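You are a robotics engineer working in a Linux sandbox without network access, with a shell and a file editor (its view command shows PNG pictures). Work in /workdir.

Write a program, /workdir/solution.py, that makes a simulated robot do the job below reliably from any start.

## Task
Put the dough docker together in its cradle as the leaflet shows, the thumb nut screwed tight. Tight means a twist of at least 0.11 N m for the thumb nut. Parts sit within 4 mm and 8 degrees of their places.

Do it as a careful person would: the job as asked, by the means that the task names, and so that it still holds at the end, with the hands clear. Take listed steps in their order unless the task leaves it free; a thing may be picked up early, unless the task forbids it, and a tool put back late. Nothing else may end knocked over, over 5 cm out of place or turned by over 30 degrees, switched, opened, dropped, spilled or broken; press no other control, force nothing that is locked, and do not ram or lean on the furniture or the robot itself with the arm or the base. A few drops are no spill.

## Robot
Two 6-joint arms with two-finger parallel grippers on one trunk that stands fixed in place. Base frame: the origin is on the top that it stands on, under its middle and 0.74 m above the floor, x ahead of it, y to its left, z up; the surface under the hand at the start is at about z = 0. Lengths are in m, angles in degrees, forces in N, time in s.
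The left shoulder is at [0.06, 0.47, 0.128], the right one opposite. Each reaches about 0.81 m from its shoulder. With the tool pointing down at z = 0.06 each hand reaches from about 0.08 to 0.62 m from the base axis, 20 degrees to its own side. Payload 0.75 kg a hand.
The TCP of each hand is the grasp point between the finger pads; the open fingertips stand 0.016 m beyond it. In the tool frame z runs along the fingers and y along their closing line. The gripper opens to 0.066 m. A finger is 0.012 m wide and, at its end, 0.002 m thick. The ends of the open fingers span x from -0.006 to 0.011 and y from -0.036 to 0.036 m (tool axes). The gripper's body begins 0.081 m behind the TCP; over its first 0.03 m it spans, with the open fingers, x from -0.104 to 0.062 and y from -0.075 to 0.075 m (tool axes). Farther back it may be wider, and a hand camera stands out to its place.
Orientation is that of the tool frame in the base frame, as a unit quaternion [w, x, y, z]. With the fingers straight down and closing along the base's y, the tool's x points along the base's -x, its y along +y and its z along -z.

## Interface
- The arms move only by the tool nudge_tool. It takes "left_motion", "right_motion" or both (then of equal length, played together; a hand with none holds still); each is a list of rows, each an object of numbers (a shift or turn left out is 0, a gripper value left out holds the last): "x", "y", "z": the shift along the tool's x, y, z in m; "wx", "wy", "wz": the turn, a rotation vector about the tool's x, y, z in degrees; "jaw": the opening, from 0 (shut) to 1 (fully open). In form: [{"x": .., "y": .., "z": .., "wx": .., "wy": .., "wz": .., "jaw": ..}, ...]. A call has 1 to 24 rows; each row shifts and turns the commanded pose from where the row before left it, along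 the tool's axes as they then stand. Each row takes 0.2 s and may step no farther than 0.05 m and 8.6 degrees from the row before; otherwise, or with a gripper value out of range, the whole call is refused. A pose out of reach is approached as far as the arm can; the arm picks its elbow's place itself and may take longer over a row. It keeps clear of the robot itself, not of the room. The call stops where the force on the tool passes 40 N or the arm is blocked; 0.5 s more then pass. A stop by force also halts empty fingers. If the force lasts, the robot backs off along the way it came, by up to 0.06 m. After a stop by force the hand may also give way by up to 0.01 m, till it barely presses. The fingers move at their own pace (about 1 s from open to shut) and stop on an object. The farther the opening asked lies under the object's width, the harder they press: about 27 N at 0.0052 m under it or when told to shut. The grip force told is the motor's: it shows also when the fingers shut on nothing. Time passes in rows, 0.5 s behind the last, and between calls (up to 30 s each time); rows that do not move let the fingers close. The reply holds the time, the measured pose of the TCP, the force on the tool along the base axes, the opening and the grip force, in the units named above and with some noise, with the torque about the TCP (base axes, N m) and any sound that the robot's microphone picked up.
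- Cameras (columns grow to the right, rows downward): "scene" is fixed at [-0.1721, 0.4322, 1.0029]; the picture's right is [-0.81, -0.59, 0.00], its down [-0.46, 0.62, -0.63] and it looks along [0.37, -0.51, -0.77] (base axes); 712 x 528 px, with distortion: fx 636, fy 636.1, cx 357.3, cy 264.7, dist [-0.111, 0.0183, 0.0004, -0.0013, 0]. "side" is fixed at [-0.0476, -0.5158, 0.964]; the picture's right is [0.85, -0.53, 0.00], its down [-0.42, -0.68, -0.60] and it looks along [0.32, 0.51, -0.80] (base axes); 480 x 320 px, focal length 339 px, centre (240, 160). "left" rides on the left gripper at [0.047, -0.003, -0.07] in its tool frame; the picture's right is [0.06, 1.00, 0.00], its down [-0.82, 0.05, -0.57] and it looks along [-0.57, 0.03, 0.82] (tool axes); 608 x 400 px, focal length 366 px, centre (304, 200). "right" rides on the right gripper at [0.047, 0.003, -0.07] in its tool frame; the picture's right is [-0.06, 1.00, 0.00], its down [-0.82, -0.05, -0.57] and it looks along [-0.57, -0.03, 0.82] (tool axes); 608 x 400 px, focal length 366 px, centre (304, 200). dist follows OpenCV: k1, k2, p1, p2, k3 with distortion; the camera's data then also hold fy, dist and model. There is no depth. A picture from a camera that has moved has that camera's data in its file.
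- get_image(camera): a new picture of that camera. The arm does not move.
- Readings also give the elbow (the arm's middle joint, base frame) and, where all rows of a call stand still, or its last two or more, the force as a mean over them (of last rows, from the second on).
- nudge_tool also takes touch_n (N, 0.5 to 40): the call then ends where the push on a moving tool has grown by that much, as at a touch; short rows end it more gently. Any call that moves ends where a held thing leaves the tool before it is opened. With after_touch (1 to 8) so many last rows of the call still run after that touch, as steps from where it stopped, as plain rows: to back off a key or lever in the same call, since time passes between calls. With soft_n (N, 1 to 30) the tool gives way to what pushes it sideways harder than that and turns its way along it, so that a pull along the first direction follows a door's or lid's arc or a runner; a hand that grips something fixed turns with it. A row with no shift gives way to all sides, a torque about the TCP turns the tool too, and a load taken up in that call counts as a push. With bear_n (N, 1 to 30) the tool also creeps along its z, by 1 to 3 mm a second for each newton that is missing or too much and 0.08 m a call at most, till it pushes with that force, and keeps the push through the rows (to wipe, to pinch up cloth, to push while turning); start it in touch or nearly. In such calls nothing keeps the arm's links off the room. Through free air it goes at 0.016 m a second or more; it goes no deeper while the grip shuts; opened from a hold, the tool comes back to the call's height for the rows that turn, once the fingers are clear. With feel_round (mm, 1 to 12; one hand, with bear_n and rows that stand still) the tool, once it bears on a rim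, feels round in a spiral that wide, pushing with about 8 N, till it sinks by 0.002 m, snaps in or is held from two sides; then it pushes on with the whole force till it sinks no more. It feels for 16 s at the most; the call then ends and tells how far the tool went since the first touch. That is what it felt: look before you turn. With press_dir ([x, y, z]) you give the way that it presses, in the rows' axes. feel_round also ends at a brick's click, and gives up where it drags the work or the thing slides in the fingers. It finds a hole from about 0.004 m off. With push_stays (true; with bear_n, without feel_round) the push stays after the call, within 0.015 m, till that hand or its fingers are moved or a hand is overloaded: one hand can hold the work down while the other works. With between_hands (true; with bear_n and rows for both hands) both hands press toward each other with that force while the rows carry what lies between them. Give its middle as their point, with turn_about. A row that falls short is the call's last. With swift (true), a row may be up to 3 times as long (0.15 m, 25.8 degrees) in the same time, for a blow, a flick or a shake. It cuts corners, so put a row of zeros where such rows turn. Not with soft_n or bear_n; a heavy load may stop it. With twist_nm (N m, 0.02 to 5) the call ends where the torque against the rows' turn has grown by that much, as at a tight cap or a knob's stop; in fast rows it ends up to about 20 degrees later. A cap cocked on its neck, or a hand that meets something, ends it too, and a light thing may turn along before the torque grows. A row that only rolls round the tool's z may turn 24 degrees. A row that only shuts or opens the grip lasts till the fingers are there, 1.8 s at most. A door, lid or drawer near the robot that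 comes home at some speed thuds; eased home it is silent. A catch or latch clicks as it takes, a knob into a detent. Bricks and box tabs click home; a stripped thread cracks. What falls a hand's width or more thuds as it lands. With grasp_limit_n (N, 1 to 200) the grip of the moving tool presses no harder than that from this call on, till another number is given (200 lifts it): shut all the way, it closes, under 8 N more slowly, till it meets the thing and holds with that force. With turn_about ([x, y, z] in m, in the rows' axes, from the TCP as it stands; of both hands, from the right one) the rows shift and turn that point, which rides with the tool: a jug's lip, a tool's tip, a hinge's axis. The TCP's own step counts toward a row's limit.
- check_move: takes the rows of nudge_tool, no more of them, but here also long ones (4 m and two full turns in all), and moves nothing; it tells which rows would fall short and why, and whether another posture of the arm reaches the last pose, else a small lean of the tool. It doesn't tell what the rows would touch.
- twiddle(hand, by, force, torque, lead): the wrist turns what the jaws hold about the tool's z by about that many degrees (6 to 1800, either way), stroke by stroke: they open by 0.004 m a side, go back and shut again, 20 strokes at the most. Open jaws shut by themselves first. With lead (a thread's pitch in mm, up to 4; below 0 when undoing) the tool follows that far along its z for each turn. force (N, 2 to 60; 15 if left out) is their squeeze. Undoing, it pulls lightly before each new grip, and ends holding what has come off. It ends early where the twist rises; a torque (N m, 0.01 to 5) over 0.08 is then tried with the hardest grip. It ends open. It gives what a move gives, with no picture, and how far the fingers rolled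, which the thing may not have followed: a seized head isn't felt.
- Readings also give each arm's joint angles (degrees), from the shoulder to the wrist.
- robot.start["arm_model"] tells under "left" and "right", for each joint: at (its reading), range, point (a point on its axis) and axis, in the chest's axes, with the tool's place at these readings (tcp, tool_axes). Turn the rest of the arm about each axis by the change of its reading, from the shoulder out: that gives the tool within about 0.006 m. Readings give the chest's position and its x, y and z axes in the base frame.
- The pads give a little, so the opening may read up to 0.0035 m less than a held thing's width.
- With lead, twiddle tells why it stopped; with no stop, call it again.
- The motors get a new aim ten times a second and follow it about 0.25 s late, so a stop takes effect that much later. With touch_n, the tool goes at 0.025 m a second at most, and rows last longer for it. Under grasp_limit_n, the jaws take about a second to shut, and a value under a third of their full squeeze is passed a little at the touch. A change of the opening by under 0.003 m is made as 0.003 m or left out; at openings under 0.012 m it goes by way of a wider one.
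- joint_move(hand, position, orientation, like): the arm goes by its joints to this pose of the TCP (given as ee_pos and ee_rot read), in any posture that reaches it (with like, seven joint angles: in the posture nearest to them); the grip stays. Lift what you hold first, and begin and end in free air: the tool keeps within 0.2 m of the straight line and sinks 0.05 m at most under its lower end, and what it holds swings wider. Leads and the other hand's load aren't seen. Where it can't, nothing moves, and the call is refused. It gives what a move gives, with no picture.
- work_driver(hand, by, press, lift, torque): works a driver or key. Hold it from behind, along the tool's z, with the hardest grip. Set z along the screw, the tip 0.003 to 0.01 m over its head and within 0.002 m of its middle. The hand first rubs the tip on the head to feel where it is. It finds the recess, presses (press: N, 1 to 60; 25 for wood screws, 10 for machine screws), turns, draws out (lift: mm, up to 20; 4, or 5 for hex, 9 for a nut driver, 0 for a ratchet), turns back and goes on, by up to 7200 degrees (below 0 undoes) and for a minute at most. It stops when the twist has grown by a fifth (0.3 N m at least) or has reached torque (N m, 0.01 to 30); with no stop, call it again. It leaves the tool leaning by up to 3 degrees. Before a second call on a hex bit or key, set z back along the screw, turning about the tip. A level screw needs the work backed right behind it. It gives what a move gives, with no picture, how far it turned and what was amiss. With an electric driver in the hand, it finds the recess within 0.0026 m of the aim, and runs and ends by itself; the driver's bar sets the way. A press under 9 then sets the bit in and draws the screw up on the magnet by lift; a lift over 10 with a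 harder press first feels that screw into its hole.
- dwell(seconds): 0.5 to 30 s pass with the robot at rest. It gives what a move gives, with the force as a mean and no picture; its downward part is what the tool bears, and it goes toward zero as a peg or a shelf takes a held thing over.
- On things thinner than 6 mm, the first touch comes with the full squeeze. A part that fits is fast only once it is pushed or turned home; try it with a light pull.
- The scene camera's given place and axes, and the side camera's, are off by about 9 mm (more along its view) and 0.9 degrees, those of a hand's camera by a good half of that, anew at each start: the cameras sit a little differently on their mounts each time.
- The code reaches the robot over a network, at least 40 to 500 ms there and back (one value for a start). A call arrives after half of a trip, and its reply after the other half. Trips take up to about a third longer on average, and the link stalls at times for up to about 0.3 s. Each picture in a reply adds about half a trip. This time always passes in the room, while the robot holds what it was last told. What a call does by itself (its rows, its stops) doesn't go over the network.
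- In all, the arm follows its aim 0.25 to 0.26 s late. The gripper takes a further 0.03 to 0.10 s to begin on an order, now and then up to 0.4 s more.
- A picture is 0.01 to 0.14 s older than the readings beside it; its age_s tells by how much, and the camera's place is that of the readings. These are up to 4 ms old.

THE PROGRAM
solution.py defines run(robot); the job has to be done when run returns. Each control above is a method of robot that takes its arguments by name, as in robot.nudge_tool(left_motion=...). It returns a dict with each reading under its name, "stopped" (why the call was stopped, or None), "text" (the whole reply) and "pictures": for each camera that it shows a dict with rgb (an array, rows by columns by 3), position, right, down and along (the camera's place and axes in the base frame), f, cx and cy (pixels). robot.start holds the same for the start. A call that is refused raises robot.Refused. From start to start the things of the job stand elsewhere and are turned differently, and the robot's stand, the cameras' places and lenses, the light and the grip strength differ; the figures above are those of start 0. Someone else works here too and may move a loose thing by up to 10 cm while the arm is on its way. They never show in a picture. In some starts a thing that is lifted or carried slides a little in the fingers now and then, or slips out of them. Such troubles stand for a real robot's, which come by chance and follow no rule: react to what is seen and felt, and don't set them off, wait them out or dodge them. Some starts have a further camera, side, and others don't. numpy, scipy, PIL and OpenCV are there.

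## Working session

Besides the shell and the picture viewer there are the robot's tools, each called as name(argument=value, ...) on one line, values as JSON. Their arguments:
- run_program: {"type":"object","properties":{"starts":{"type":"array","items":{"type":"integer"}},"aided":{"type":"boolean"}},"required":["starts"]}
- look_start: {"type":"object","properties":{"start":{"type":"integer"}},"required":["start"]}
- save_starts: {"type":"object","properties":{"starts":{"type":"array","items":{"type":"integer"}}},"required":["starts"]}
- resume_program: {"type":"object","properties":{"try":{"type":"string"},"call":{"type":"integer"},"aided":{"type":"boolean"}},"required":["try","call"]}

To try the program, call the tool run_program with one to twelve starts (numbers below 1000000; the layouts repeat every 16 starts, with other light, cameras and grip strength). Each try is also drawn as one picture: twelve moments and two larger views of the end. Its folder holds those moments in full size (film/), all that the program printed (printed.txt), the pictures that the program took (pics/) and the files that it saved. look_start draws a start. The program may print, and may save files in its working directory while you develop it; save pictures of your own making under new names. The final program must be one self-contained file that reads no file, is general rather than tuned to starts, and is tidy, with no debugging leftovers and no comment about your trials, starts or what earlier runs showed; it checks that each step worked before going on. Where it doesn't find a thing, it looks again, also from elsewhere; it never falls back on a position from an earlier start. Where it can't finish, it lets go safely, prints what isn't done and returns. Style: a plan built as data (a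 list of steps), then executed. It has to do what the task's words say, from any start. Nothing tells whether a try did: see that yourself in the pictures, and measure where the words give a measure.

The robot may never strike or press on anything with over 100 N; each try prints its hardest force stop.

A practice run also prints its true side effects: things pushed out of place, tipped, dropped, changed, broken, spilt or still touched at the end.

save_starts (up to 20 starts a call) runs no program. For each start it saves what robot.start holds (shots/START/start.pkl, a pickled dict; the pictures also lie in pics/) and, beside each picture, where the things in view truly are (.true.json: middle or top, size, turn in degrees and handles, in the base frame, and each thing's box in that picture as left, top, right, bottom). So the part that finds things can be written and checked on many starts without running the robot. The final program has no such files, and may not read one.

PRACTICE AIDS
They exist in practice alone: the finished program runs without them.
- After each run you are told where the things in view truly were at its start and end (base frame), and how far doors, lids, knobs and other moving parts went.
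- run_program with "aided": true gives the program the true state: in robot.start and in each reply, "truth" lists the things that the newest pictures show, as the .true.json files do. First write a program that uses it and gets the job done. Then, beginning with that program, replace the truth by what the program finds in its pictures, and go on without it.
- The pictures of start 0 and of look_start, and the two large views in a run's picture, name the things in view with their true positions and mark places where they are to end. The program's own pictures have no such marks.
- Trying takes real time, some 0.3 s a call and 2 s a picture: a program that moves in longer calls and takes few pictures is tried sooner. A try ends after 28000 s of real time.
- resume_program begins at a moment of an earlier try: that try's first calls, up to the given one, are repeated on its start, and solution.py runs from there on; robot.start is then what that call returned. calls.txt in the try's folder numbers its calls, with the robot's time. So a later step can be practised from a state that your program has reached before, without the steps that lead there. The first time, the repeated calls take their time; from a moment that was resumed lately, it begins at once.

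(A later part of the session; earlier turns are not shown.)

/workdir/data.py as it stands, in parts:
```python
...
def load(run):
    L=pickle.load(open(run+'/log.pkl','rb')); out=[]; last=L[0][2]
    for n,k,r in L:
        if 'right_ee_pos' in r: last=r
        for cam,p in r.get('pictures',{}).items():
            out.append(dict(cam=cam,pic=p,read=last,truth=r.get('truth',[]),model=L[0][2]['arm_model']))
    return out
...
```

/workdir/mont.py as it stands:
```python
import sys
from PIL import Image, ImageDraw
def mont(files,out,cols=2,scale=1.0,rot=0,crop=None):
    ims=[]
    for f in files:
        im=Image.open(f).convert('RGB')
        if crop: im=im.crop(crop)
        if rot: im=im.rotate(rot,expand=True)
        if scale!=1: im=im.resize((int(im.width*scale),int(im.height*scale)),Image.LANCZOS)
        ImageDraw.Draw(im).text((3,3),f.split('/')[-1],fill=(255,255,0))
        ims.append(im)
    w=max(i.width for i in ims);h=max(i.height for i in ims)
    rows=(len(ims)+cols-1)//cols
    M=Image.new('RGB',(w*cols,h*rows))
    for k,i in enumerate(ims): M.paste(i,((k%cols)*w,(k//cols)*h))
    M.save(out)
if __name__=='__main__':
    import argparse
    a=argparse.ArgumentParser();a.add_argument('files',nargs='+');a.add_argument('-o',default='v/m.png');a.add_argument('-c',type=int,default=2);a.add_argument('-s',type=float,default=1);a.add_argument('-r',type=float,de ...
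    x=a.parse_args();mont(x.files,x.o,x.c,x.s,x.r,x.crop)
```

View /workdir/start0/pics/000_scene.png

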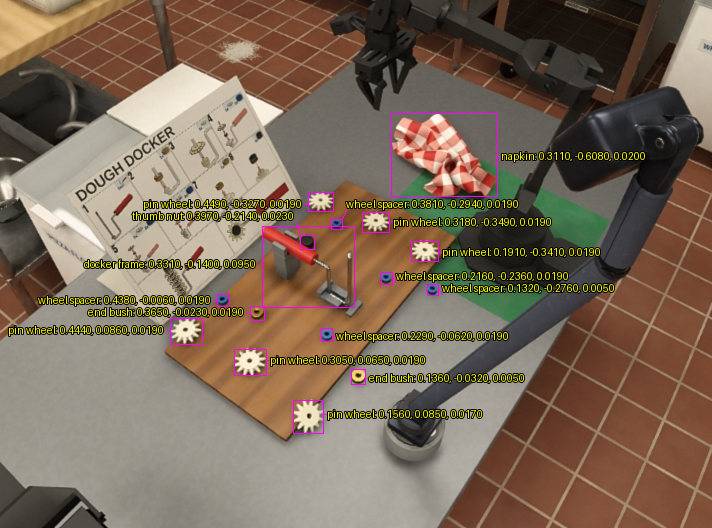

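```bash
cd /workdir && cat t9.py && cat t11.py && cat t17.py && cat off.py && cat data.py && cat solution.py
```

```text
from data import *
from scipy.optimize import least_squares
from dev import q2R
import copy
SET=[]
NOM={}
for run in sorted(glob.glob('runs/004_*')):
    D=load(run)
    for h in('left','right'):
        H=[d for d in D if d['cam']==h]
        E=[];A=[]
        for d in H:
            R=q2R(d['read'][h+'_ee_rot']); v=View(d['pic']); E.append((v.eye-d['read'][h+'_ee_pos'])@R); A.append(R.T@v.axes)
        NOM.setdefault(h,[]).append((np.mean(E,0),np.mean(A,0)))
        im=np.percentile(np.array([d['pic']['rgb'] for d in H if d['read'][h+'_grip_width']>0.064]),75,axis=0).astype(np.uint8)
        SET.append((h,[(0.066,im)]+[(d['read'][h+'_grip_width'],d['pic']['rgb']) for d in H[-4:-2]]))
for h in NOM:
    NOM[h]=(np.mean([n[0] for n in NOM[h]],0),Rotation.from_matrix(np.mean([n[1] for n in NOM[h]],0)).as_matrix()); print(h,np.round(NOM[h][0],5),NOM[h][1].T)
def mk(h,im,m):
    e,A=NOM[h]; A=A@rot(np.radians(m[3:]))
    return View(dict(rgb=im,position=e+m[:3]*1e-3,right=A[:,0],down=A[:,1],along=A[:,2],f=366.1,cx=304,cy=200))
def wire(s,w):
    A=np.array([s[0],s[1],s[2]])*1e-3;B=np.array([s[3],s[4],s[5]])*1e-3
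    A2=A+[0,s[6]*1e-3,0]; d1=np.array([s[7],s[8],-1]); d3=np.array([s[9],s[10],-1])
    P=[A+(B-A)*f for f in np.linspace(.15,.85,8)]+[A2+d1*f for f in np.linspace(.002,.022,12)]+[B+d3*f for f in np.linspace(.002,.04,16)]
    T=[B-A]*8+[d1]*12+[d3]*16
    P=np.array(P)+[0,w/2,0];T=np.array(T)
    return np.vstack([P,P*[1,-1,1]]),np.vstack([T,T*[1,-1,1]])
s=np.array([6,0,16,-6,0,16,1.5,.5,.3,-.2,.05]); M=np.zeros((len(SET),6))
for i,(h,ims) in enumerate(SET):
    dark=cv2.morphologyEx((ims[0][1].max(2)<75).astype(np.uint8),cv2.MORPH_OPEN,np.ones((3,3))); pts=np.argwhere(dark)[:,::-1]; C=[]
    for sg in(-1,1):
        q=pts[(pts[:,0]-304)*sg>0]
        for d in((-sg*.5,-.85),(-sg,0)): C.append(q[(q@d).argmax()])
    K=np.array([[.006,-.033,.016],[-.006,-.033,.016],[.006,.033,.016],[-.006,.033,.016]])
    r=least_squares(lambda t:(mk(h,ims[0][1][:2,:2],np.r_[t,0,0,0]).project(K)-C).ravel(),np.zeros(3)); M[i,:3]=r.x; print(h,r.x,np.round(r.fun,1))
for reach in (25,14,8,5,3,2,1.5):
    obs=[]
    for i,(h,ims) in enumerate(SET):
        for w,im in ims:
            v=mk(h,im,M[i]); v.tone=np.clip(v.soft.max(2),35,110)[...,None].repeat(3,2)/100
            uv,n,off,st,seen=edges(v,*wire(s,w),reach); obs.append((i,h,w,uv+n*off[:,None],n,st>0.05))
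    def res(x):
        s=x[:11];M=x[11:].reshape(-1,6);r=[]
        for i,h,w,uv,n,ok in obs:
            e,A=NOM[h]; c=(wire(s,w)[0]-e-M[i,:3]*1e-3)@(A@rot(np.radians(M[i,3:])))
            r.append(((c[:,:2]/c[:,2:]*366.1+[303.5,199.5]-uv)*n).sum(1)*ok)
        return np.r_[np.concatenate(r),(M/[5,5,5,.3,.3,.3]).ravel()*0.3,(s[2]-16)*100,(s[0]+s[3])*100,(s[6]-1.5)*.3]
    r=least_squares(res,np.r_[s,M.ravel()],loss='soft_l1',f_scale=reach/4,max_nfev=8); s=r.x[:11];M=r.x[11:].reshape(-1,6)
    print(reach,s,np.median(abs(r.fun)))
print(M,M.mean(0),M.std(0))
pickle.dump(M,open('mounts.pkl','wb'))
from data import *
from kin import *
from dev import q2R
from scipy.optimize import least_squares
np.set_printoptions(precision=2)
O=pickle.load(open('obs.pkl','rb')); M=pickle.load(open('mounts.pkl','rb'))
NOM={}
for run in sorted(glob.glob('runs/004_*')):
    D=load(run)
    for d in D:
        h=d['cam']
        if h in SHOULDER:
            R=q2R(d['read'][h+'_ee_rot']); v=View(d['pic']); NOM.setdefault(h,[]).append(((v.eye-d['read'][h+'_ee_pos'])@R,R.T@v.axes))
for h in NOM:
    NOM[h]=(np.median([n[0] for n in NOM[h]],0),Rotation.from_matrix(np.median([n[1] for n in NOM[h]],0)).as_matrix()); print(h,list(np.round(NOM[h][0],5)),np.round(NOM[h][1].T,4).tolist())
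CAL={};DF=[]
keys=sorted(O,key=lambda k:(k[0],k[1]))
for i,key in enumerate(keys):
    obs,m=O[key]; h=key[1]; e,A=NOM[h]
    R=np.array([o['axes']@A.T for o in obs]); p=np.array([o['eye'] for o in obs])-R@e
    q=angles(p-SHOULDER[h],R)[0]; T=np.array([o['true'] for o in obs]); C=np.array([o['c'] for o in obs])
    def res(x,pr):
        _,_,p,R=links(q+np.radians(x[:6])); eye=p+SHOULDER[h]+x[6:9]*1e-3+R@(e+x[9:12]*1e-3); ax=R@A@rot(np.radians(x[12:15]))
        c=np.einsum('ni,nij->nj',T-eye,ax); u=unit(C); d=c-C; along=(d*u).sum(1)
        return np.r_[((d-u*along[:,None])[:,:2]*1e3).ravel(),along*1e3*(0.1/c[:,2])**2*0.5,x/pr*0.4]
    pr=np.r_[[3]*6,5,5,5,[6]*3,[.4]*3]
    s=least_squares(res,np.zeros(15),args=(pr,),loss='soft_l1',x_scale=pr); CAL[key]=s.x
    sd=np.sqrt(np.diag(np.linalg.inv(s.jac.T@s.jac)))*0.4
    print(key,len(obs),'%.2f'%s.fun[:2*len(obs)].std(),s.x,'\n      mount-finger',s.x[9:12]-M[i,:3],'sd',sd[9:12],'fingerrot',M[i,3:])
    DF.append(s.x[9:12]-M[i,:3])
print(np.mean(DF,0),np.std(DF,0),np.mean(list(CAL.values()),0),np.std(list(CAL.values()),0))
pickle.dump((CAL,NOM),open('cal.pkl','wb'))
import sys,time,pickle,glob,numpy as np
import off
exec(open('src/a_head.py').read()+open('src/b_vision.py').read())
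from data import fingers_dark,load
np.set_printoptions(precision=2,suppress=True,linewidth=170)
KIND=off.KIND
def work(st):
    run='runs/004_start%d'%st
    V,arms,S=off.views(run); D=load(run); F={c:cv2.erode((fingers_dark(D,c)>70).astype(np.uint8),np.ones((5,5)))>0 for c in arms}
    fr=np.array([t for t in S['truth'] if t['name']=='docker frame'][0]['centre']); out=[]; t0=time.time(); nv=0
    for i,(o,d) in enumerate(zip(V,D)):
        if o.cam not in arms or o.width<0.064: continue
        v=View(d['pic']); v.eye,v.axes,v.free=o.eye,o.axes,F[o.cam]; c=v.wood_cast(); nv+=1
        if c is not None: v.cast=c
        T=[t for t in d['truth'] if t['name'] in KIND]; hit=set()
        for k in SHAPES:
            for px in blobs(v,k):
                P=v.on_plane(px,0.018)
                if P[0]>fr[0]+0.175 or P[0]<0 or abs(P[1])>0.6: continue
                floor=0.014 if abs(P[0]-fr[0]+0.026)<0.145 and abs(P[1]-fr[1])<0.28 else 0
                p=locate([v],k,px,floor); cm=colour_match(v,p)
                m=[j for j,t in enumerate(T) if KIND[t['name']]==k and norm(np.array(t['centre'])-p.centre)<0.02]
                tt=T[m[0]] if m else None
                if m and p.quality>0.6: hit.add(m[0])
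                out.append(dict(st=st,i=i,k=k,q=p.quality,sh=p.shown,cm=cm,tilt=degrees_between(abs(p.normal),UP),tt=tt,c=p.centre,eye=v.eye,px=px))
        for j,t in enumerate(T):
            c=np.array(t['centre']); r=SHAPES[KIND[t['name']]][0]
            if j not in hit and v.sees(v.project(c+spokes(8)*r)).all(): out.append(dict(st=st,i=i,k=KIND[t['name']],miss=True,tt=t,eye=v.eye,px=v.project(c)))
    print(st,nv,(time.time()-t0)/nv); return out
if __name__=='__main__':
    from multiprocessing import Pool
    pickle.dump(sum(Pool(2).map(work,(1,3,4,7,11,13)),[]),open('det.pkl','wb'))
from arm import *
import pickle,glob,types
np.set_printoptions(precision=4,suppress=True,linewidth=170)
KIND={'pin wheel':'wheel','wheel spacer':'spacer','end bush':'bush','thumb nut':'nut'}
def views(run,start=None,cal=True):
    L=pickle.load(open(run+'/log.pkl','rb')); start=start or int(run.split('start')[1])
    rb=types.SimpleNamespace(start=L[0][2]); arms={h:Arm(rb,h,[]) for h in('left','right')}
    if cal:
        CAL=pickle.load(open('/workdir/cal.pkl','rb'))[0]
        for h,a in arms.items():
            x=CAL['runs/004_start%d'%start,h]; a.error=np.r_[np.radians(x[:6]),x[6:12]*1e-3,np.radians(x[12:])]
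    out=[]; last=L[0][2]
    for n,k,r in L:
        if 'right_ee_pos' in r: last=r
        for cam,p in r.get('pictures',{}).items():
            if cam in arms:
                rb.get_image=lambda camera: dict(r,pictures={cam:p}); v=arms[cam].look(); v.width=last[cam+'_grip_width']
            else: v=View(p); v.truth=r.get('truth')
            v.cam=cam; out.append(v)
    return out,arms,L[0][2]
import pickle,numpy as np,glob
from vis import *
np.set_printoptions(precision=4,suppress=True,linewidth=170)
KIND={'pin wheel':'wheel','wheel spacer':'spacer','end bush':'bush','thumb nut':'nut'}
def load(run):
    L=pickle.load(open(run+'/log.pkl','rb')); out=[]; last=L[0][2]
    for n,k,r in L:
        if 'right_ee_pos' in r: last=r
        for cam,p in r.get('pictures',{}).items():
            out.append(dict(cam=cam,pic=p,read=last,truth=r.get('truth',[]),model=L[0][2]['arm_model']))
    return out
def fingers_dark(D,cam):
    ims=[d['pic']['rgb'] for d in D if d['cam']==cam and d['read'][cam+'_grip_width']>0.064]
    return np.percentile(np.array([cv2.GaussianBlur(i,(0,0),0.7).max(2) for i in ims]),85,axis=0)
import sys; sys.path.insert(0,'/workdir')
from exp import *
def roll(a,deg,step=23.,**k):
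    n=int(abs(deg)/step)+1
    r=a.call('nudge_tool',right_motion=[{'wz':deg/n}]*n+[{'x':0.}]*k.pop('still',0),**k)
    if r['stopped']: a.lost()
    else: a.aim=(a.aim[0],a.aim[1]@turn(2,np.radians(deg)))
    return r
def run(robot):
    e=Exp(robot,1); a=e.arms['right']; l=e.arms['left']
    def truth():
        v=a.look(); return [(t['centre'],t['yaw'],t['tilt']) for t in v.truth if 'nut' in t['name'] or 'frame' in t['name']]
    def st(tag): e.p(tag,'roll %.1f'%np.degrees(a.q[5]),np.round((a.pose()[0]-base)*1e3,1),'F',a.force,'T',a.reply['right_wrist_torque'],a.width,a.reply['right_gripper_force'],a.reply['stopped'] or '',[l for l in a.reply['text'].split('\n') if 'sound' in l or 'hear' in l])
    try:
        a.jump((0.25,-0.4,0.24),ori(20)); l.jump((0.25,0.47,0.28),ori(0))
        kind='nut'
        hand,Q=e.grab(a,kind,(0.377,-0.143),clear=0.003,px=-0.001)
        hand[2]=0.0105
        p,R=a.pose(); a.line([*p[:2],0.215],R); R=ori(e.az(a,e.tip)+150); base=e.tip+[0,0,SHAPES[kind][1]]-R@hand
        a.line(base+[0,0,0.02],R,still=1); a.look()
        a.line(base+[0,0,0.004],R,0.01); e.p('hover',a.settle(base+[0,0,0.004],R,0.0007)); e.state(a,'hover')
        for dz in(-0.001,-0.004,-0.007):
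            a.line(base+[0,0,dz],R,0.003); st(dz)
        e.p(truth())
        for i in range(9):
            for j in range(3):
                roll(a,100); st('turn')
            e.p(truth())
            a.jaw(0.036); st('open'); roll(a,-300); st('back')
            a.line(base+[0,0,-0.004-0.001*min(i,7)],R); st('down'); e.p(truth())
            a.jaw(0,grasp_limit_n=6); st('shut')
        for f in(6,9,12,16,20,27):
            a.jaw(0.036); a.jaw(0,grasp_limit_n=f); st('shut %d'%f)
            for j in range(6):
                roll(a,3,1.1,still=2); st('slow')
            e.p(truth())
        a.jaw(0.036); st('open'); e.p(truth())
    finally: e.save()
```

```bash
cd /workdir && ls v | head -50; ls runs/002_start0/pics runs/003_start0/pics | head -60; cat runs/009_start1/log.txt; cat runs/008_start1/log.txt | head -60
```

```text
m.png
m2.png
sc0.png
sc1.png
sc2.png
sc3.png
runs/002_start0/pics:
000_left.json
000_left.png
000_right.json
000_right.png
000_scene.json
000_scene.png
000_side.json
000_side.png
004_right.json
004_right.png
007_right.json
007_right.png
009_right.json
009_right.png
011_right.json
011_right.png

runs/003_start0/pics:
000_left.json
000_left.png
000_right.json
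000_right.png
000_scene.json
000_scene.png
000_side.json
000_side.png
002_right.json
002_right.png
007_right.json
007_right.png
011_right.json
011_right.png
016_right.json
016_right.png
021_right.json
021_right.png
026_right.json
026_right.png
031_right.json
031_right.png
035_right.json
035_right.png
044_right.json
044_right.png
047_right.json
047_right.png
053_right.json
053_right.png
057_right.json
057_right.png
063_right.json
063_right.png
067_right.json
067_right.png
074_right.json
074_right.png
077_right.json
077_right.png
5 nut fit [ 0.4313 -0.1036  0.0183] 0.3108195004297391 1.0
7 nut fit [ 0.4578 -0.0835  0.02  ] 0.22203876749720347 1.0
16 settle (7, array([-0.4,  0.9, 15.9]))
17 down p [ 0.4578 -0.0823  0.0595] tilt [1.3 1.8] w 0.0659 0.1 F [-15.4 -18.1  27.9] 
25 settle (7, array([ 1. ,  1.7, 28.8]))
26 shut p [ 0.4342 -0.0603  0.0564] tilt [1.  1.8] w 0.0 22.3 F [-20.4 -11.6  25.6] 
26 expected in hand [ 0.0024 -0.0334  0.0361]
27 lifted p [ 0.4587 -0.088   0.0531] tilt [ 0. -1.] w 0.0 22.8 F [-2.6 -3.6 -0.2] 
28 seen in hand [ 0.0024 -0.0332  0.0355] [-0.0045  0.0162 -0.9999] 0.11099739549280362
37 hover (5, array([ 0.3, -0.1, -1.2]))
37 hover p [ 0.3016 -0.0694  0.1978] tilt [ 0.2 -0.3] w 0.0 22.9 F [ 0.5  0.8 -1.9] 
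38 -0.001 roll -155.6 [-0.1  0.4 -2.1] F [2.4 3.4 1.2] T [-0.01, -0.02, -0.01] 0.0 22.8  []
39 -0.004 roll -156.0 [-0.   0.1 -5.3] F [1.  0.7 0.7] T [0.03, -0.04, -0.02] 0.0 22.2  []
40 -0.007 roll -155.8 [-0.4  0.6 -6.3] F [-0.9 -0.3  0.4] T [-0.01, -0.03, 0.06] 0.0 22.5  []
41 [([0.477, -0.061, 0.023], 121.0, 0), ([0.404, -0.016, 0.095], -90.0, 2)]
42 turn roll -55.7 [-0.1  0.1 -6.7] F [0.9 1.  1.5] T [-0.03, -0.01, 0.02] 0.0 23.2  []
43 turn roll 43.5 [-0.3  0.3 -7.8] F [0.  0.8 0.6] T [-0.01, 0.0, 0.04] 0.0 22.3  []
44 turn roll 143.8 [-0.4 -0.7 -8.9] F [-0.9 -0.2 -0.6] T [0.01, -0.01, 0.05] 0.0 22.8  []
45 [([0.477, -0.061, 0.023], 121.0, 0), ([0.404, -0.016, 0.095], -90.0, 2)]
46 open roll 144.2 [-0.7 -1.1 -8.9] F [-1.3 -1.7 -0.5] T [0.01, -0.01, 0.07] 0.0359 0.0  []
47 back roll -155.0 [-0.8 -0.9 -8.9] F [-0.9 -0.9 -0.1] T [-0.02, -0.02, -0.06] 0.0359 0.0  []
48 down roll -155.6 [ 0.2 -0.4 -5.1] F [-1.1 -1.  -0.1] T [0.02, 0.03, -0.03] 0.0359 0.1  []
49 [([0.477, -0.061, 0.023], 121.0, 0), ([0.404, -0.016, 0.095], -90.0, 2)]
50 shut roll -156.0 [ 0.7  0.4 -3.2] F [0.2 0.5 0.5] T [-0.02, 0.01, 0.0] 0.0 4.8  []
51 turn roll -56.8 [ 1.   0.2 -2.8] F [-0.4  0.8 -0.4] T [0.01, 0.01, 0.02] 0.0 4.9  []
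52 turn roll 43.3 [ 0.9  0.6 -1.4] F [0.2 0.9 0.3] T [-0.05, 0.03, 0.01] 0.0 5.4  []
53 turn roll 142.9 [ 2.   1.3 -1.3] F [-0.3  0.3 -0.3] T [0.07, 0.01, 0.03] 0.0 5.1  []
54 [([0.477, -0.061, 0.023], 121.0, 0), ([0.404, -0.016, 0.095], -90.0, 2)]
55 open roll 143.1 [ 1.3  1.5 -1.2] F [0.1 0.3 0.7] T [0.04, -0.01, 0.02] 0.0359 0.0  []
56 back roll -155.5 [ 1.6 -0.3 -1.2] F [-0.5 -1.  -1.3] T [0.01, 0.03, -0.02] 0.0359 0.1  []
57 down roll -155.7 [ 0.7  0.4 -4.8] F [-0.1  1.1  0.8] T [-0.02, 0.01, -0.04] 0.0359 0.2  []
58 [([0.477, -0.061, 0.023], 121.0, 0), ([0.404, -0.016, 0.095], -90.0, 2)]
59 shut roll -155.8 [-0.  -0.6 -6.2] F [-0.8 -1.2 -0.5] T [0.01, -0.01, -0.02] 0.0004 0.1  []
60 turn roll -56.7 [-1.5 -0.9 -6.4] F [-0.9 -0.3  0.2] T [-0.03, -0.01, -0.01] 0.0004 0.1  []
61 turn roll 43.2 [-1.4 -0.4 -7. ] F [-0.4 -1.3 -0.6] T [-0.01, -0.02, 0.03] 0.0004 0.0  []
62 turn roll 143.0 [-0.5  0.6 -7.2] F [0.3 1.  0.3] T [-0.03, 0.03, -0.02] 0.0004 0.0  []
63 [([0.477, -0.061, 0.023], 121.0, 0), ([0.404, -0.016, 0.095], -90.0, 2)]
64 open roll 143.5 [-0.4  0.8 -7.7] F [-0.3  1.1 -0.3] T [0.01, -0.04, 0.04] 0.0363 0.0  []
65 back roll -155.7 [-1.4 -0.8 -7.5] F [-0.1 -0.2  0.4] T [0.02, -0.03, -0.01] 0.0363 0.0  []
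66 down roll -156.1 [ 0.3  0.9 -5. ] F [-1.7 -2.8 -0.9] T [0.04, -0.01, -0.03] 0.0363 0.1  []
67 [([0.477, -0.061, 0.023], 121.0, 0), ([0.404, -0.016, 0.095], -90.0, 2)]
68 shut roll -156.0 [ 1.8  2.1 -4. ] F [ 0.   0.8 -0.2] T [-0.01, -0.03, -0.01] 0.0 18.2  []
69 turn roll -57.2 [ 1.8  1.4 -3.8] F [0.4 0.4 0.4] T [-0.01, 0.02, 0.05] 0.0 18.0  []
70 turn roll 43.0 [ 1.9  1.1 -3.6] F [-1.2 -1.4 -1.2] T [-0.02, 0.0, 0.0] 0.0 17.9  []
71 turn roll 143.2 [ 1.8  1.7 -3.5] F [ 1.   0.5 -1.1] T [0.0, -0.02, 0.02] 0.0 18.8  []
72 [([0.477, -0.061, 0.023], 121.0, 0), ([0.404, -0.016, 0.095], -90.0, 2)]
73 open roll 143.7 [ 1.9  1.7 -3.4] F [ 0.5  0.4 -0.5] T [-0.02, 0.01, 0.01] 0.0359 0.0  []
74 back roll -155.5 [ 2.3  1.9 -2.9] F [0.3 1.2 0. ] T [0.02, -0.03, 0.0] 0.0359 0.1  []
75 down roll -156.0 [ 0.6 -0.3 -7.3] F [0.9 1.5 0.4] T [0.02, -0.03, 0.01] 0.0359 0.0  []
76 [([0.477, -0.061, 0.023], 121.0, 0), ([0.404, -0.016, 0.095], -90.0, 2)]
77 shut roll -156.2 [ 0.4 -1.4 -8. ] F [1.3 1.3 0.9] T [-0.03, 0.01, 0.0] 0.0 5.1  []
78 turn roll -57.0 [ 0.1 -0.7 -8.1] F [0.8 2.1 1.1] T [-0.02, 0.01, 0.04] 0.0 5.0  []
79 turn roll 43.3 [-0.2 -1.  -8.5] F [ 0.1 -0.4 -0.6] T [0.06, -0.02, 0.03] 0.0 4.6  []
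80 turn roll 143.2 [-0.8 -1.2 -8.4] F [-0.8 -0.1  0. ] T [0.02, 0.03, 0.03] 0.0 5.3  []
81 [([0.477, -0.061, 0.023], 121.0, 0), ([0.404, -0.016, 0.095], -90.0, 2)]
82 open roll 143.4 [-1.3 -0.9 -8.2] F [-1.  -0.4 -0.7] T [0.0, -0.05, -0.01] 0.0359 0.1  []
83 back roll -155.5 [-0.1 -0.6 -8. ] F [1.3 0.8 0.8] T [-0.04, 0.03, -0.01] 0.0359 0.0  []
84 down roll -156.0 [ 0.1 -0.5 -7.3] F [-1.1 -2.2 -1.1] T [0.0, 0.0, -0.06] 0.0359 0.1  []
85 [([0.477, -0.061, 0.023], 121.0, 0), ([0.404, -0.016, 0.095], -90.0, 2)]
86 shut roll -156.3 [ 0.9  0.1 -6. ] F [-1.8 -1.4 -1.6] T [0.02, -0.01, -0.01] 0.0004 0.1  []
87 turn roll -57.0 [ 1.   0.1 -5.6] F [-0.7 -1.4 -0.2] T [0.02, -0.03, 0.02] 0.0004 0.0  []
88 turn roll 43.0 [ 1.4  0.8 -5.6] F [-0.3 -0.7  0.4] T [0.01, 0.0, 0.02] 0.0004 0.0  []
89 turn roll 143.4 [ 0.9  1.2 -5.6] F [-0.4  0.1 -1.3] T [-0.01, -0.03, 0.04] 0.0004 0.0  []
90 [([0.477, -0.061, 0.023], 121.0, 0), ([0.404, -0.016, 0.095], -90.0, 2)]
91 open roll 143.5 [ 0.6  0.8 -5.5] F [-0.7 -1.6 -0.6] T [0.02, -0.05, 0.01] 0.0363 0.2  []
92 back roll -155.7 [ 1.2  1.1 -5.6] F [-0.9  0.4  1.1] T [-0.03, -0.06, -0.02] 0.0363 0.1  []
93 down roll -156.1 [ 0.4  0.3 -9.7] F [0.8 2.4 2.1] T [0.01, 0.03, -0.02] 0.0363 0.1  []
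94 [([0.477, -0.061, 0.023], 121.0, 0), ([0.404, -0.016, 0.095], -90.0, 2)]
95 shut roll -156.2 [ -0.1  -0.3 -11.6] F [-0.1  1.2  0. ] T [0.02, 0.04, 0.03] 0.0 22.6  []
96 turn roll -57.0 [ -0.3   0.  -11.5] F [ 1.4  1.6 -0.2] T [0.01, -0.03, 0.03] 0.0 23.0  []
97 turn roll 43.0 [ -1.1  -1.3 -11.2] F [-0.1 -0.8 -0.1] T [0.03, 0.0, 0.04] 0.0 22.2  []
98 turn roll 143.1 [ -0.6  -1.3 -11. ] F [ 0.1  0.2 -0.4] T [-0.01, 0.01, 0.03] 0.0 22.4  []
99 [([0.477, -0.061, 0.023], 121.0, 0), ([0.404, -0.016, 0.095], -90.0, 2)]
100 open roll 143.5 [ -0.5  -0.9 -11.4] F [2.  1.2 0.5] T [-0.05, 0.0, 0.06] 0.0359 0.0  []
101 back roll -155.3 [ -0.4  -0.8 -11.1] F [ 0.4 -0.4  0.1] T [0.0, 0.02, -0.03] 0.0359 0.1  []
102 down roll -155.8 [ 0.7 -1.1 -9.9] F [-0.7 -0.7 -1.5] T [0.02, 0.09, -0.05] 0.0359 0.1  []
103 [([0.477, -0.061, 0.023], 121.0, 0), ([0.404, -0.016, 0.095], -90.0, 2)]
104 shut roll -156.2 [ 1.3  0.7 -8.2] F [ 0.2  0.7 -0.4] T [-0.02, -0.04, 0.04] 0.0 5.1  []
105 turn roll -56.9 [ 1.3  0.5 -8. ] F [-0.4 -1.1 -0.3] T [0.03, -0.01, 0.03] 0.0 5.6  []
106 turn roll 43.0 [ 0.6  0.1 -7.6] F [-0.2 -0.8 -1.5] T [-0.01, 0.0, 0.02] 0.0 4.9  []
107 turn roll 143.3 [ 1.   0.6 -7.5] F [-0.5 -0.6 -1.1] T [0.02, -0.01, 0.04] 0.0 5.0  []
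108 [([0.477, -0.061, 0.023], 121.0, 0), ([0.404, -0.016, 0.095], -90.0, 2)]
109 open roll 143.5 [ 1.3  0.3 -7.2] F [-0.2 -2.3 -1.2] T [0.03, 0.02, -0.01] 0.0359 0.0  []
110 back roll -155.6 [ 1.8  0.4 -6.7] F [ 0.6  0.8 -0.5] T [-0.02, -0.02, -0.02] 0.0359 0.1  []
111 down roll -155.9 [ 0.9 -0.4 -8.8] F [0.3 0.8 1. ] T [-0.04, 0.0, -0.03] 0.0359 0.0  []
112 [([0.477, -0.061, 0.023], 121.0, 0), ([0.404, -0.016, 0.095], -90.0, 2)]
113 shut roll -155.9 [  0.4  -0.5 -12. ] F [0.8 1.3 0.6] T [-0.03, 0.0, -0.01] 0.0 23.2  []
114 turn roll -57.2 [ -0.9  -0.8 -12. ] F [-0.8 -1.4 -0.6] T [0.03, -0.01, 0.05] 0.0 22.8  []
115 turn roll 43.3 [ -1.   -1.1 -12. ] F [-1.2 -2.3  0. ] T [0.02, 0.01, 0.01] 0.0 22.4  []
116 turn roll 142.9 [ -1.   -0.4 -12.2] F [ 0.5 -0.8 -0.2] T [0.02, -0.02, 0.03] 0.0 22.9  []
117 [([0.477, -0.061, 0.023], 121.0, 0), ([0.404, -0.016, 0.095], -90.0, 2)]
118 open roll 143.5 [ -1.1  -0.4 -12.3] F [-0.1  0.1 -0.5] T [-0.03, -0.03, 0.05] 0.0359 0.1  []
119 back roll -155.6 [ -1.4  -1.2 -13.5] F [-0.7 -2.  -0.6] T [0.04, 0.01, -0.02] 0.0359 0.2  []
120 down roll -156.3 [  0.1   0.3 -11.9] F [-0.7 -1.9 -0.7] T [0.03, 0.04, -0.02] 0.0359 0.0  []
121 [([0.477, -0.061, 0.023], 121.0, 0), ([0.404, -0.016, 0.095], -90.0, 2)]
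122 shut roll -156.1 [  0.8   1.2 -10.3] F [ 0.5 -0.1 -0.3] T [0.03, -0.04, -0.02] 0.0004 0.1  []
124 shut 6 roll -156.3 [ 1.3  1.  -9.5] F [ 0.1  1.  -0.6] T [0.01, 0.01, 0.01] 0.0 2.9  []
125 slow roll -153.9 [ 0.8  0.6 -9.1] F [ 0.1 -1.4 -0.7] T [0.04, -0.02, 0.02] 0.0 2.8  []
126 slow roll -150.8 [ 1.2  0.5 -8.8] F [-0.2 -1.3 -0.2] T [0.01, 0.04, 0.02] 0.0 3.1  []
127 slow roll -147.9 [ 1.5  0.1 -8.7] F [ 0.5  0.  -0.1] T [0.04, 0.0, 0.07] 0.0 3.3  []
128 slow roll -144.7 [ 1.5  1.1 -8.6] F [ 0.2  0.2 -0.6] T [-0.04, 0.02, 0.03] 0.0 2.8  []
129 slow roll -141.5 [ 1.2  1.2 -8.5] F [ 0.9  0.7 -0.3] T [0.02, 0.02, 0.03] 0.0 3.0  []
130 slow roll -138.8 [ 2.5  2.  -8.4] F [1.  1.3 0.5] T [-0.05, 0.05, 0.02] 0.0 3.0  []
131 [([0.477, -0.061, 0.023], 121.0, 0), ([0.404, -0.016, 0.095], -90.0, 2)]
133 shut 9 roll -138.3 [ 1.3  1.7 -7.8] F [-0.4  0.1  0.2] T [0.0, -0.07, -0.01] 0.0 0.1  []
134 slow roll -135.7 [ 1.4  1.4 -7.7] F [-0.1 -0.6  0. ] T [0.02, -0.05, 0.0] 0.0 0.1  []
135 slow roll -132.8 [ 1.1  0.5 -7.7] F [-0.5 -0.7 -0.7] T [-0.01, -0.03, 0.05] 0.0 0.1  []
136 slow roll -129.5 [ 2.1  0.8 -7.4] F [ 1.4  0.8 -1.1] T [-0.02, 0.08, 0.01] 0.0 0.0  []
137 slow roll -126.7 [ 2.   1.4 -7.2] F [ 1.1  0.  -0.1] T [-0.04, 0.03, 0.02] 0.0 0.0  []
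138 slow roll -123.5 [ 2.1  0.4 -7.5] F [-0.1 -0.1 -1. ] T [0.05, -0.03, 0.05] 0.0 0.0  []
139 slow roll -120.6 [ 1.3  1.1 -7.4] F [ 0.3  0.1 -0.5] T [0.05, -0.07, 0.03] 0.0 0.1  []
140 [([0.477, -0.061, 0.023], 121.0, 0), ([0.404, -0.016, 0.095], -90.0, 2)]
142 shut 12 roll -120.3 [ 1.7  0.7 -7.3] F [0.6 0.1 0. ] T [0.0, 0.03, -0.01] 0.0004 0.1  []
143 slow roll -117.5 [ 1.2  0.3 -7.3] F [ 0.  -1.2 -0.1] T [0.03, -0.01, 0.03] 0.0004 0.1  []
144 slow roll -114.9 [ 1.7  1.4 -7.2] F [0.6 0.4 0.2] T [0.0, 0.01, 0.04] 0.0004 0.1  []
145 slow roll -111.8 [ 2.1  1.1 -7. ] F [-0.8 -0.7 -0.2] T [-0.04, -0.03, 0.04] 0.0004 0.0  []
146 slow roll -108.3 [ 2.   0.8 -6.9] F [-1.2 -0.5 -1. ] T [0.0, -0.05, -0.01] 0.0004 0.0  []
147 slow roll -106.0 [ 2.   1.3 -7. ] F [0.1 0.3 0.3] T [0.0, -0.02, 0.01] 0.0004 0.0  []
148 slow roll -103.0 [ 1.6  0.4 -7.5] F [-1.2 -1.6 -0.4] T [0.01, -0.01, 0.03] 0.0004 0.0  []
149 [([0.477, -0.061, 0.023], 121.0, 0), ([0.404, -0.016, 0.095], -90.0, 2)]
151 shut 16 roll -102.6 [ 2.1  0.9 -7.3] F [-1.4  0.   0.5] T [0.02, 0.02, 0.0] 0.0 8.3  []
152 slow roll -99.6 [ 2.4  0.2 -7.2] F [-0.4 -0.1  0.2] T [0.01, -0.01, 0.07] 0.0 8.4  []
153 slow roll -96.6 [ 1.9  0.7 -7.1] F [-0.2 -1.  -1. ] T [0.02, -0.03, 0.02] 0.0 8.4  []
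154 slow roll -93.4 [ 1.4  0.2 -6.7] F [-0.4 -1.5 -0.4] T [0.04, 0.0, 0.02] 0.0 8.1  []
155 slow roll -90.7 [ 1.5  0.9 -6.8] F [ 0.  -0.5 -0.3] T [-0.04, 0.0, 0.02] 0.0 8.0  []
156 slow roll -87.5 [ 1.6 -0.3 -6.6] F [-0.7 -2.1 -0.9] T [0.01, 0.01, 0.02] 0.0 8.2  []
157 slow roll -84.9 [ 1.4  0.5 -6.8] F [ 0.  -0.4 -0.6] T [-0.01, 0.0, 0.03] 0.0 9.0  []
158 [([0.477, -0.061, 0.023], 121.0, 0), ([0.404, -0.016, 0.095], -90.0, 2)]
160 shut 20 roll -84.4 [ 2.2  1.1 -6.5] F [ 0.5 -0.4  0.2] T [0.02, -0.01, 0.01] 0.0 0.0  []
161 slow roll -82.1 [ 1.9  1.4 -6.5] F [ 1.  -0.6  0.2] T [-0.05, 0.03, 0.02] 0.0 0.1  []
162 slow roll -78.6 [ 2.3  1.  -6.4] F [-0.1 -0.2  0.3] T [-0.05, 0.04, 0.04] 0.0 0.0  []
163 slow roll -75.4 [ 1.7  0.4 -6.5] F [-1.  -0.4 -0.8] T [0.02, -0.01, 0.02] 0.0 0.1  []
164 slow roll -72.6 [ 2.2  2.  -6.7] F [2.1 2.5 1. ] T [-0.02, -0.02, 0.01] 0.0 0.2  []
165 slow roll -69.5 [ 2.2  0.2 -6.3] F [ 0.5 -0.2 -0.8] T [-0.02, 0.01, 0.04] 0.0 0.1  []
166 slow roll -67.0 [ 1.7  1.6 -6.4] F [0.  0.4 0. ] T [0.0, -0.04, 0.03] 0.0 0.1  []
167 [([0.477, -0.061, 0.023], 121.0, 0), ([0.404, -0.016, 0.095], -90.0, 2)]
169 shut 27 roll -66.7 [ 2.   1.2 -6.2] F [ 0.3  0.7 -0.3] T [-0.01, -0.03, 0.05] 0.0 22.4  []
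170 slow roll -63.4 [ 2.6  0.7 -6.1] F [ 0.3  0.9 -0.4] T [-0.04, 0.05, 0.02] 0.0 22.3  []
171 slow roll -60.3 [ 2.6  1.3 -6.1] F [0.2 1.  0.1] T [0.03, -0.02, 0.03] 0.0 22.0  []
172 slow roll -57.7 [ 1.5  0.2 -6.2] F [-1.6 -1.1 -0.3] T [0.03, -0.02, 0.05] 0.0 21.9  []
173 slow roll -54.8 [ 1.6  0.5 -6.2] F [-0.7 -1.   0.1] T [0.01, 0.02, 0.02] 0.0 21.8  []
174 slow roll -51.3 [ 2.3  0.8 -6.3] F [ 0.7  0.5 -0.3] T [-0.03, 0.03, 0.01] 0.0 21.9  []
175 slow roll -49.0 [ 1.6  0.9 -6.3] F [ 0.2  0.3 -0.1] T [0.01, -0.03, 0.01] 0.0 22.2  []
176 [([0.477, -0.061, 0.023], 121.0, 0), ([0.404, -0.016, 0.095], -90.0, 2)]
177 open roll -48.5 [ 2.6  0.4 -6.2] F [ 0.6  0.2 -0.9] T [-0.03, 0.03, 0.01] 0.0359 0.1  []
178 [([0.477, -0.061, 0.023], 121.0, 0), ([0.404, -0.016, 0.095], -90.0, 2)]
5 nut fit [ 0.3772 -0.1432  0.0226] 0.76697977195116 1.0
7 nut fit [ 0.3779 -0.1421  0.0202] 0.7571205327231119 1.0
8 settle (0, array([ 0. , -0.3,  1.1]))
9 down p [ 0.3781 -0.1422  0.0325] tilt [0.4 0.2] w 0.0659 0.0 F [0.7 0.5 2. ] 
13 settle (4, array([0.2, 0.6, 0.7]))
14 shut p [ 0.3792 -0.1412  0.0308] tilt [0.4 0.2] w 0.0261 28.6 F [0.9 0.  0.2] 
14 expected in hand [0.0016 0.0003 0.0105]
15 lifted p [ 0.3766 -0.1428  0.0569] tilt [-0.3 -0.3] w 0.0261 29.0 F [ 1.2 -0.2 -1.8] 
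16 seen in hand [0.0016 0.0002 0.0078] [ 0.0101  0.1271 -0.9918] 0.6296399728367665
22 hover (2, array([-0.2, -0.5,  1.4]))
22 hover p [ 0.2862 -0.0391  0.1977] tilt [-0.1 -0. ] w 0.0261 29.3 F [-1.  -1.7 -1.6] 
25 -0.001 [ 0.9  0.1 -0.2] [1.1 2.5 0.8]
26 -0.004 [-0.   0.7 -3.8] [1.7 3.  0.7]
27 -0.007 [-0.   0.7 -4. ] [0.7 2.2 6.1]
30 t: 95.8
left_ee_pos: [0.275, 0.1714, 0.1574]
left_ee_rot: [0.349, 0.622, 0.626, -0.318]
left_wrist_force: [-0.1, 0.2, -0.1]
left_mean force: [0.22, -0.09, -0.01]
left_wrist_torque: [0.02, 0.04, -0.01]
left_grip_width: 0.0659
left_gripper_force: 0.0
left_joint angles: [32.7, -12.1, 0.0, 135.6, 73.8, 44.8, -108.1]
left_elbow: [0.0558, 0.4719, 0.4339]
right_ee_pos: [0.2857, -0.0367, 0.1857]
right_ee_rot: [-0.01, 0.66, 0.751, -0.015]
right_wrist_force: [-1.2, -3.0, -1.5]
right_mean force: [-1.16, -2.19, -0.92]
right_wrist_torque: [-0.01, 0.0, 0.01]
right_grip_width: 0.0406
right_gripper_force: 0.1
right_joint angles: [61.9, 28.2, 0.0, 57.8, 1.5, 95.4, 144.6]
right_elbow: [0.152, -0.299, 0.3639]
chest position: [-0.0, 0.0001, 0.1281]
chest axes: [[1.0, 0.0, 0.0], [0.0, 1.0, 0.0], [0.0, 0.0, 1.0]]
fingers rolled: 722.0
strokes: 8
30 tw p [ 0.2853 -0.0334  0.1852] tilt [-0.3 -0.1] w 0.0406 0.1 F [-1.2 -3.  -1.5] 
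30 [-1.1  5.3 -7.1] {'stopped': None, 't': 95.8, 'fingers rolled': 722.0, 'strokes': 8, 'pictures': {}}
32 [{'name': 'thumb nut', 'centre': [0.285, -0.033, 0.178], 'size': [0.028, 0.028, 0.017], 'yaw': 136.0, 'tilt': 2, 'foot_top_z': [0.169, 0.188]}, {'name': 'docker frame', 'centre': [0.38, -0.039, 0.095], 'size': [0.026, 0.209, 0.162], 'yaw': -91.0, 'tilt': 2, 'foot_top_z': [0.013, 0.176]}]
33 t: 157.2
left_ee_pos: [0.275, 0.1715, 0.1577]
left_ee_rot: [0.349, 0.622, 0.625, -0.318]
left_wrist_force: [-0.2, 0.2, -0.3]
left_mean force: [0.14, -0.2, 0.02]
left_wrist_torque: [-0.01, -0.01, -0.02]
left_grip_width: 0.0659
left_gripper_force: 0.1
left_joint angles: [32.7, -12.1, 0.0, 135.6, 73.8, 44.8, -108.1]
left_elbow: [0.056, 0.4729, 0.4341]
right_ee_pos: [0.2853, -0.0331, 0.1799]
right_ee_rot: [-0.012, 0.709, 0.704, -0.015]
right_wrist_force: [-0.4, 1.0, -0.6]
right_mean force: [0.35, 0.67, 0.44]
right_wrist_torque: [-0.02, 0.02, -0.01]
right_grip_width: 0.0413
right_gripper_force: 0.0
right_joint angles: [62.0, 28.7, 0.0, 58.1, 1.8, 94.5, 152.5]
right_elbow: [0.152, -0.297, 0.363]
chest position: [-0.0, 0.0001, 0.1281]
```

```bash
cd /workdir && python3 mont.py runs/003_start0/pics/0[0-9][0-9]_right.png -o v/m.png -c 5 -s 0.45 && python3 -c "
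import json
d=json.load(open('shots/3/pics/000_scene.true.json'))
for t in d['things']: print({k:v for k,v in t.items() if k!='box'})
print([k for k in d])
"
```

```text
{'name': 'end bush', 'centre': [0.141, -0.152, 0.005], 'size': [0.025, 0.024, 0.01], 'yaw': 64.0, 'tilt': 0, 'foot_top_z': [0.0, 0.01]}
{'name': 'pin wheel', 'centre': [0.195, 0.102, 0.019], 'size': [0.056, 0.056, 0.01], 'yaw': -39.0, 'tilt': 0, 'foot_top_z': [0.014, 0.024]}
{'name': 'wheel spacer', 'centre': [0.153, -0.071, 0.01], 'size': [0.021, 0.02, 0.01], 'yaw': 89.0, 'tilt': 90, 'foot_top_z': [-0.004, 0.024]}
{'name': 'pin wheel', 'centre': [0.305, 0.065, 0.019], 'size': [0.056, 0.056, 0.01], 'yaw': -69.0, 'tilt': 0, 'foot_top_z': [0.014, 0.024]}
{'name': 'wheel spacer', 'centre': [0.281, -0.08, 0.019], 'size': [0.021, 0.02, 0.01], 'yaw': 106.0, 'tilt': 0, 'foot_top_z': [0.014, 0.024]}
{'name': 'pin wheel', 'centre': [0.375, -0.041, 0.019], 'size': [0.056, 0.056, 0.01], 'yaw': 126.0, 'tilt': 0, 'foot_top_z': [0.014, 0.024]}
{'name': 'wheel spacer', 'centre': [0.266, -0.214, 0.019], 'size': [0.021, 0.02, 0.01], 'yaw': 172.0, 'tilt': 0, 'foot_top_z': [0.014, 0.024]}
{'name': 'pin wheel', 'centre': [0.203, -0.327, 0.019], 'size': [0.056, 0.056, 0.01], 'yaw': 176.0, 'tilt': 0, 'foot_top_z': [0.014, 0.024]}
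{'name': 'wheel spacer', 'centre': [0.478, -0.046, 0.005], 'size': [0.021, 0.02, 0.01], 'yaw': 21.0, 'tilt': 180, 'foot_top_z': [0.0, 0.01]}
{'name': 'pin wheel', 'centre': [0.3, -0.324, 0.019], 'size': [0.056, 0.056, 0.01], 'yaw': 151.0, 'tilt': 0, 'foot_top_z': [0.014, 0.024]}
{'name': 'wheel spacer', 'centre': [0.449, -0.339, 0.019], 'size': [0.021, 0.02, 0.01], 'yaw': -48.0, 'tilt': 0, 'foot_top_z': [0.014, 0.024]}
{'name': 'pin wheel', 'centre': [0.389, -0.268, 0.019], 'size': [0.056, 0.056, 0.01], 'yaw': 87.0, 'tilt': 0, 'foot_top_z': [0.014, 0.024]}
{'name': 'end bush', 'centre': [0.374, -0.184, 0.019], 'size': [0.025, 0.024, 0.01], 'yaw': -49.0, 'tilt': 0, 'foot_top_z': [0.014, 0.024]}
{'name': 'thumb nut', 'centre': [0.465, -0.192, 0.014], 'size': [0.028, 0.028, 0.017], 'yaw': 90.0, 'tilt': 90, 'foot_top_z': [-0.002, 0.03]}
{'name': 'docker frame', 'centre': [0.331, -0.14, 0.095], 'size': [0.026, 0.209, 0.162], 'yaw': -90.0, 'tilt': 0, 'foot_top_z': [0.014, 0.176]}
{'name': 'napkin', 'centre': [0.311, -0.608, 0.02], 'corners': [[0.172, -0.622, 0.023], [0.397, -0.751, 0.0], [0.446, -0.601, 0.0], [0.262, -0.507, 0.005]], 'top_z': 0.058, 'own_corners': [[0.301, -0.515, 0.0], [0.172, -0.622, 0.023], [0.397, -0.751, 0.0], [0.419, -0.629, 0.005]], 'lies_open': 0.4}
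['time_s', 'things']
```

View /workdir/v/m.png

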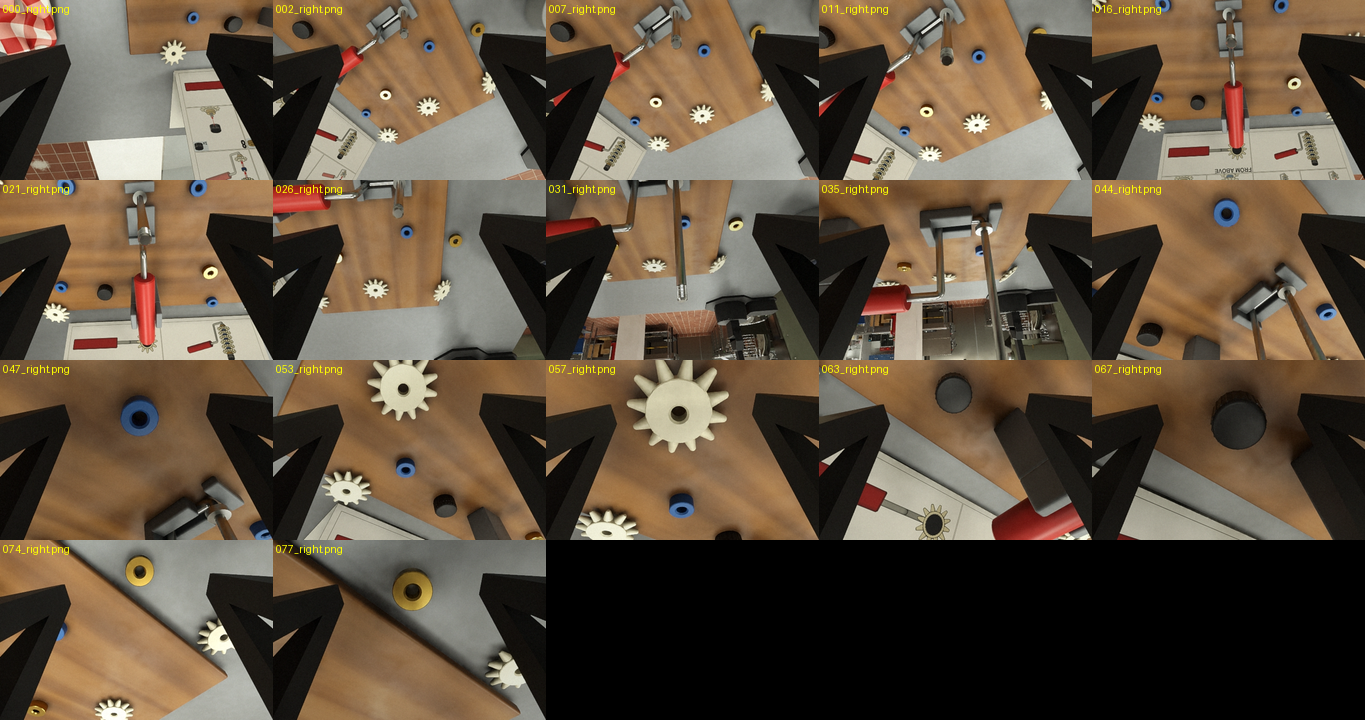

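```bash
cd /workdir && python3 -c "
import cv2,numpy as np
a=cv2.imread('runs/003_start0/pics/063_right.png')[200:,:330]
b=cv2.imread('start0/pics/000_side.png')
c=cv2.imread('runs/003_start0/pics/016_right.png')[260:,80:560][::-1,::-1]
a=cv2.resize(a,None,fx=3,fy=3,interpolation=cv2.INTER_CUBIC); c=cv2.resize(c,(990,289),interpolation=cv2.INTER_CUBIC)
cv2.imwrite('v/m.png',np.vstack([a,c]))
"; ls runs/006_start1/pics runs/007_start1/pics | grep png | tr '\n' ' '
```

```text
000_left.png 000_right.png 000_scene.png 000_side.png 006_right.png 008_right.png 019_right.png 023_right.png 025_right.png 035_right.png 036_left.png 041_right.png 042_left.png 000_left.png 000_right.png 000_scene.png 000_side.png 006_right.png 008_right.png 019_right.png 023_right.png 025_right.png 033_right.png 034_left.png 039_right.png 040_left.png 044_right.png 045_left.png 048_right.png 049_left.png 051_right.png 055_right.png 057_right.png 066_right.png 070_right.png 072_right.png 080_right.png 081_left.png 086_right.png 087_left.png 092_right.png 093_left.png 095_right.png 096_left.png 098_right.png 102_right.png 104_right.png 124_right.png 128_right.png 130_right.png 139_right.png 140_left.png 144_right.png 145_left.png 150_right.png 151_left.png 153_right.png 154_left.png 157_right.png 160_right.png 162_right.png 174_right.png 177_right.png 179_right.png 186_right.png 187_left.png 191_right.png 192_left.png 
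```

View /workdir/v/m.png

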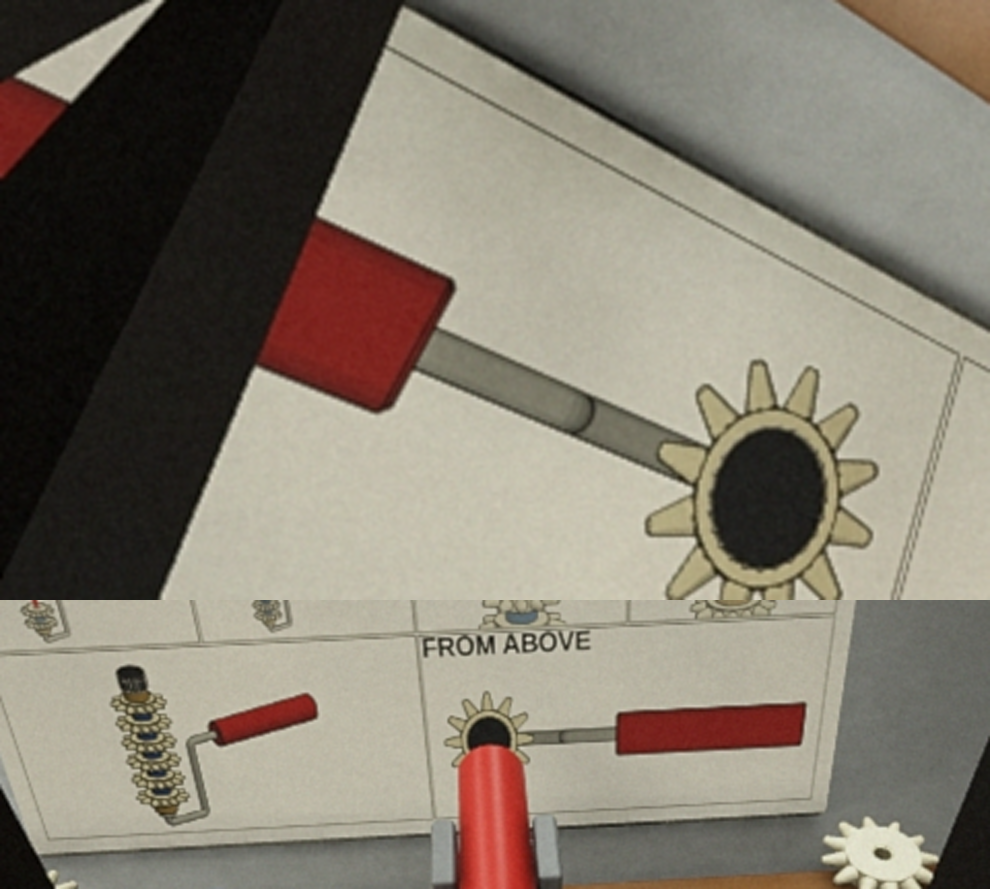

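```bash
cd /workdir && python3 mont.py runs/007_start1/pics/{019,023,025,033,066,070,072,080,124,128,130,139,174,177,179,186}_right.png -o v/m.png -c 4 -s 0.6
```

```text
(no output)
```

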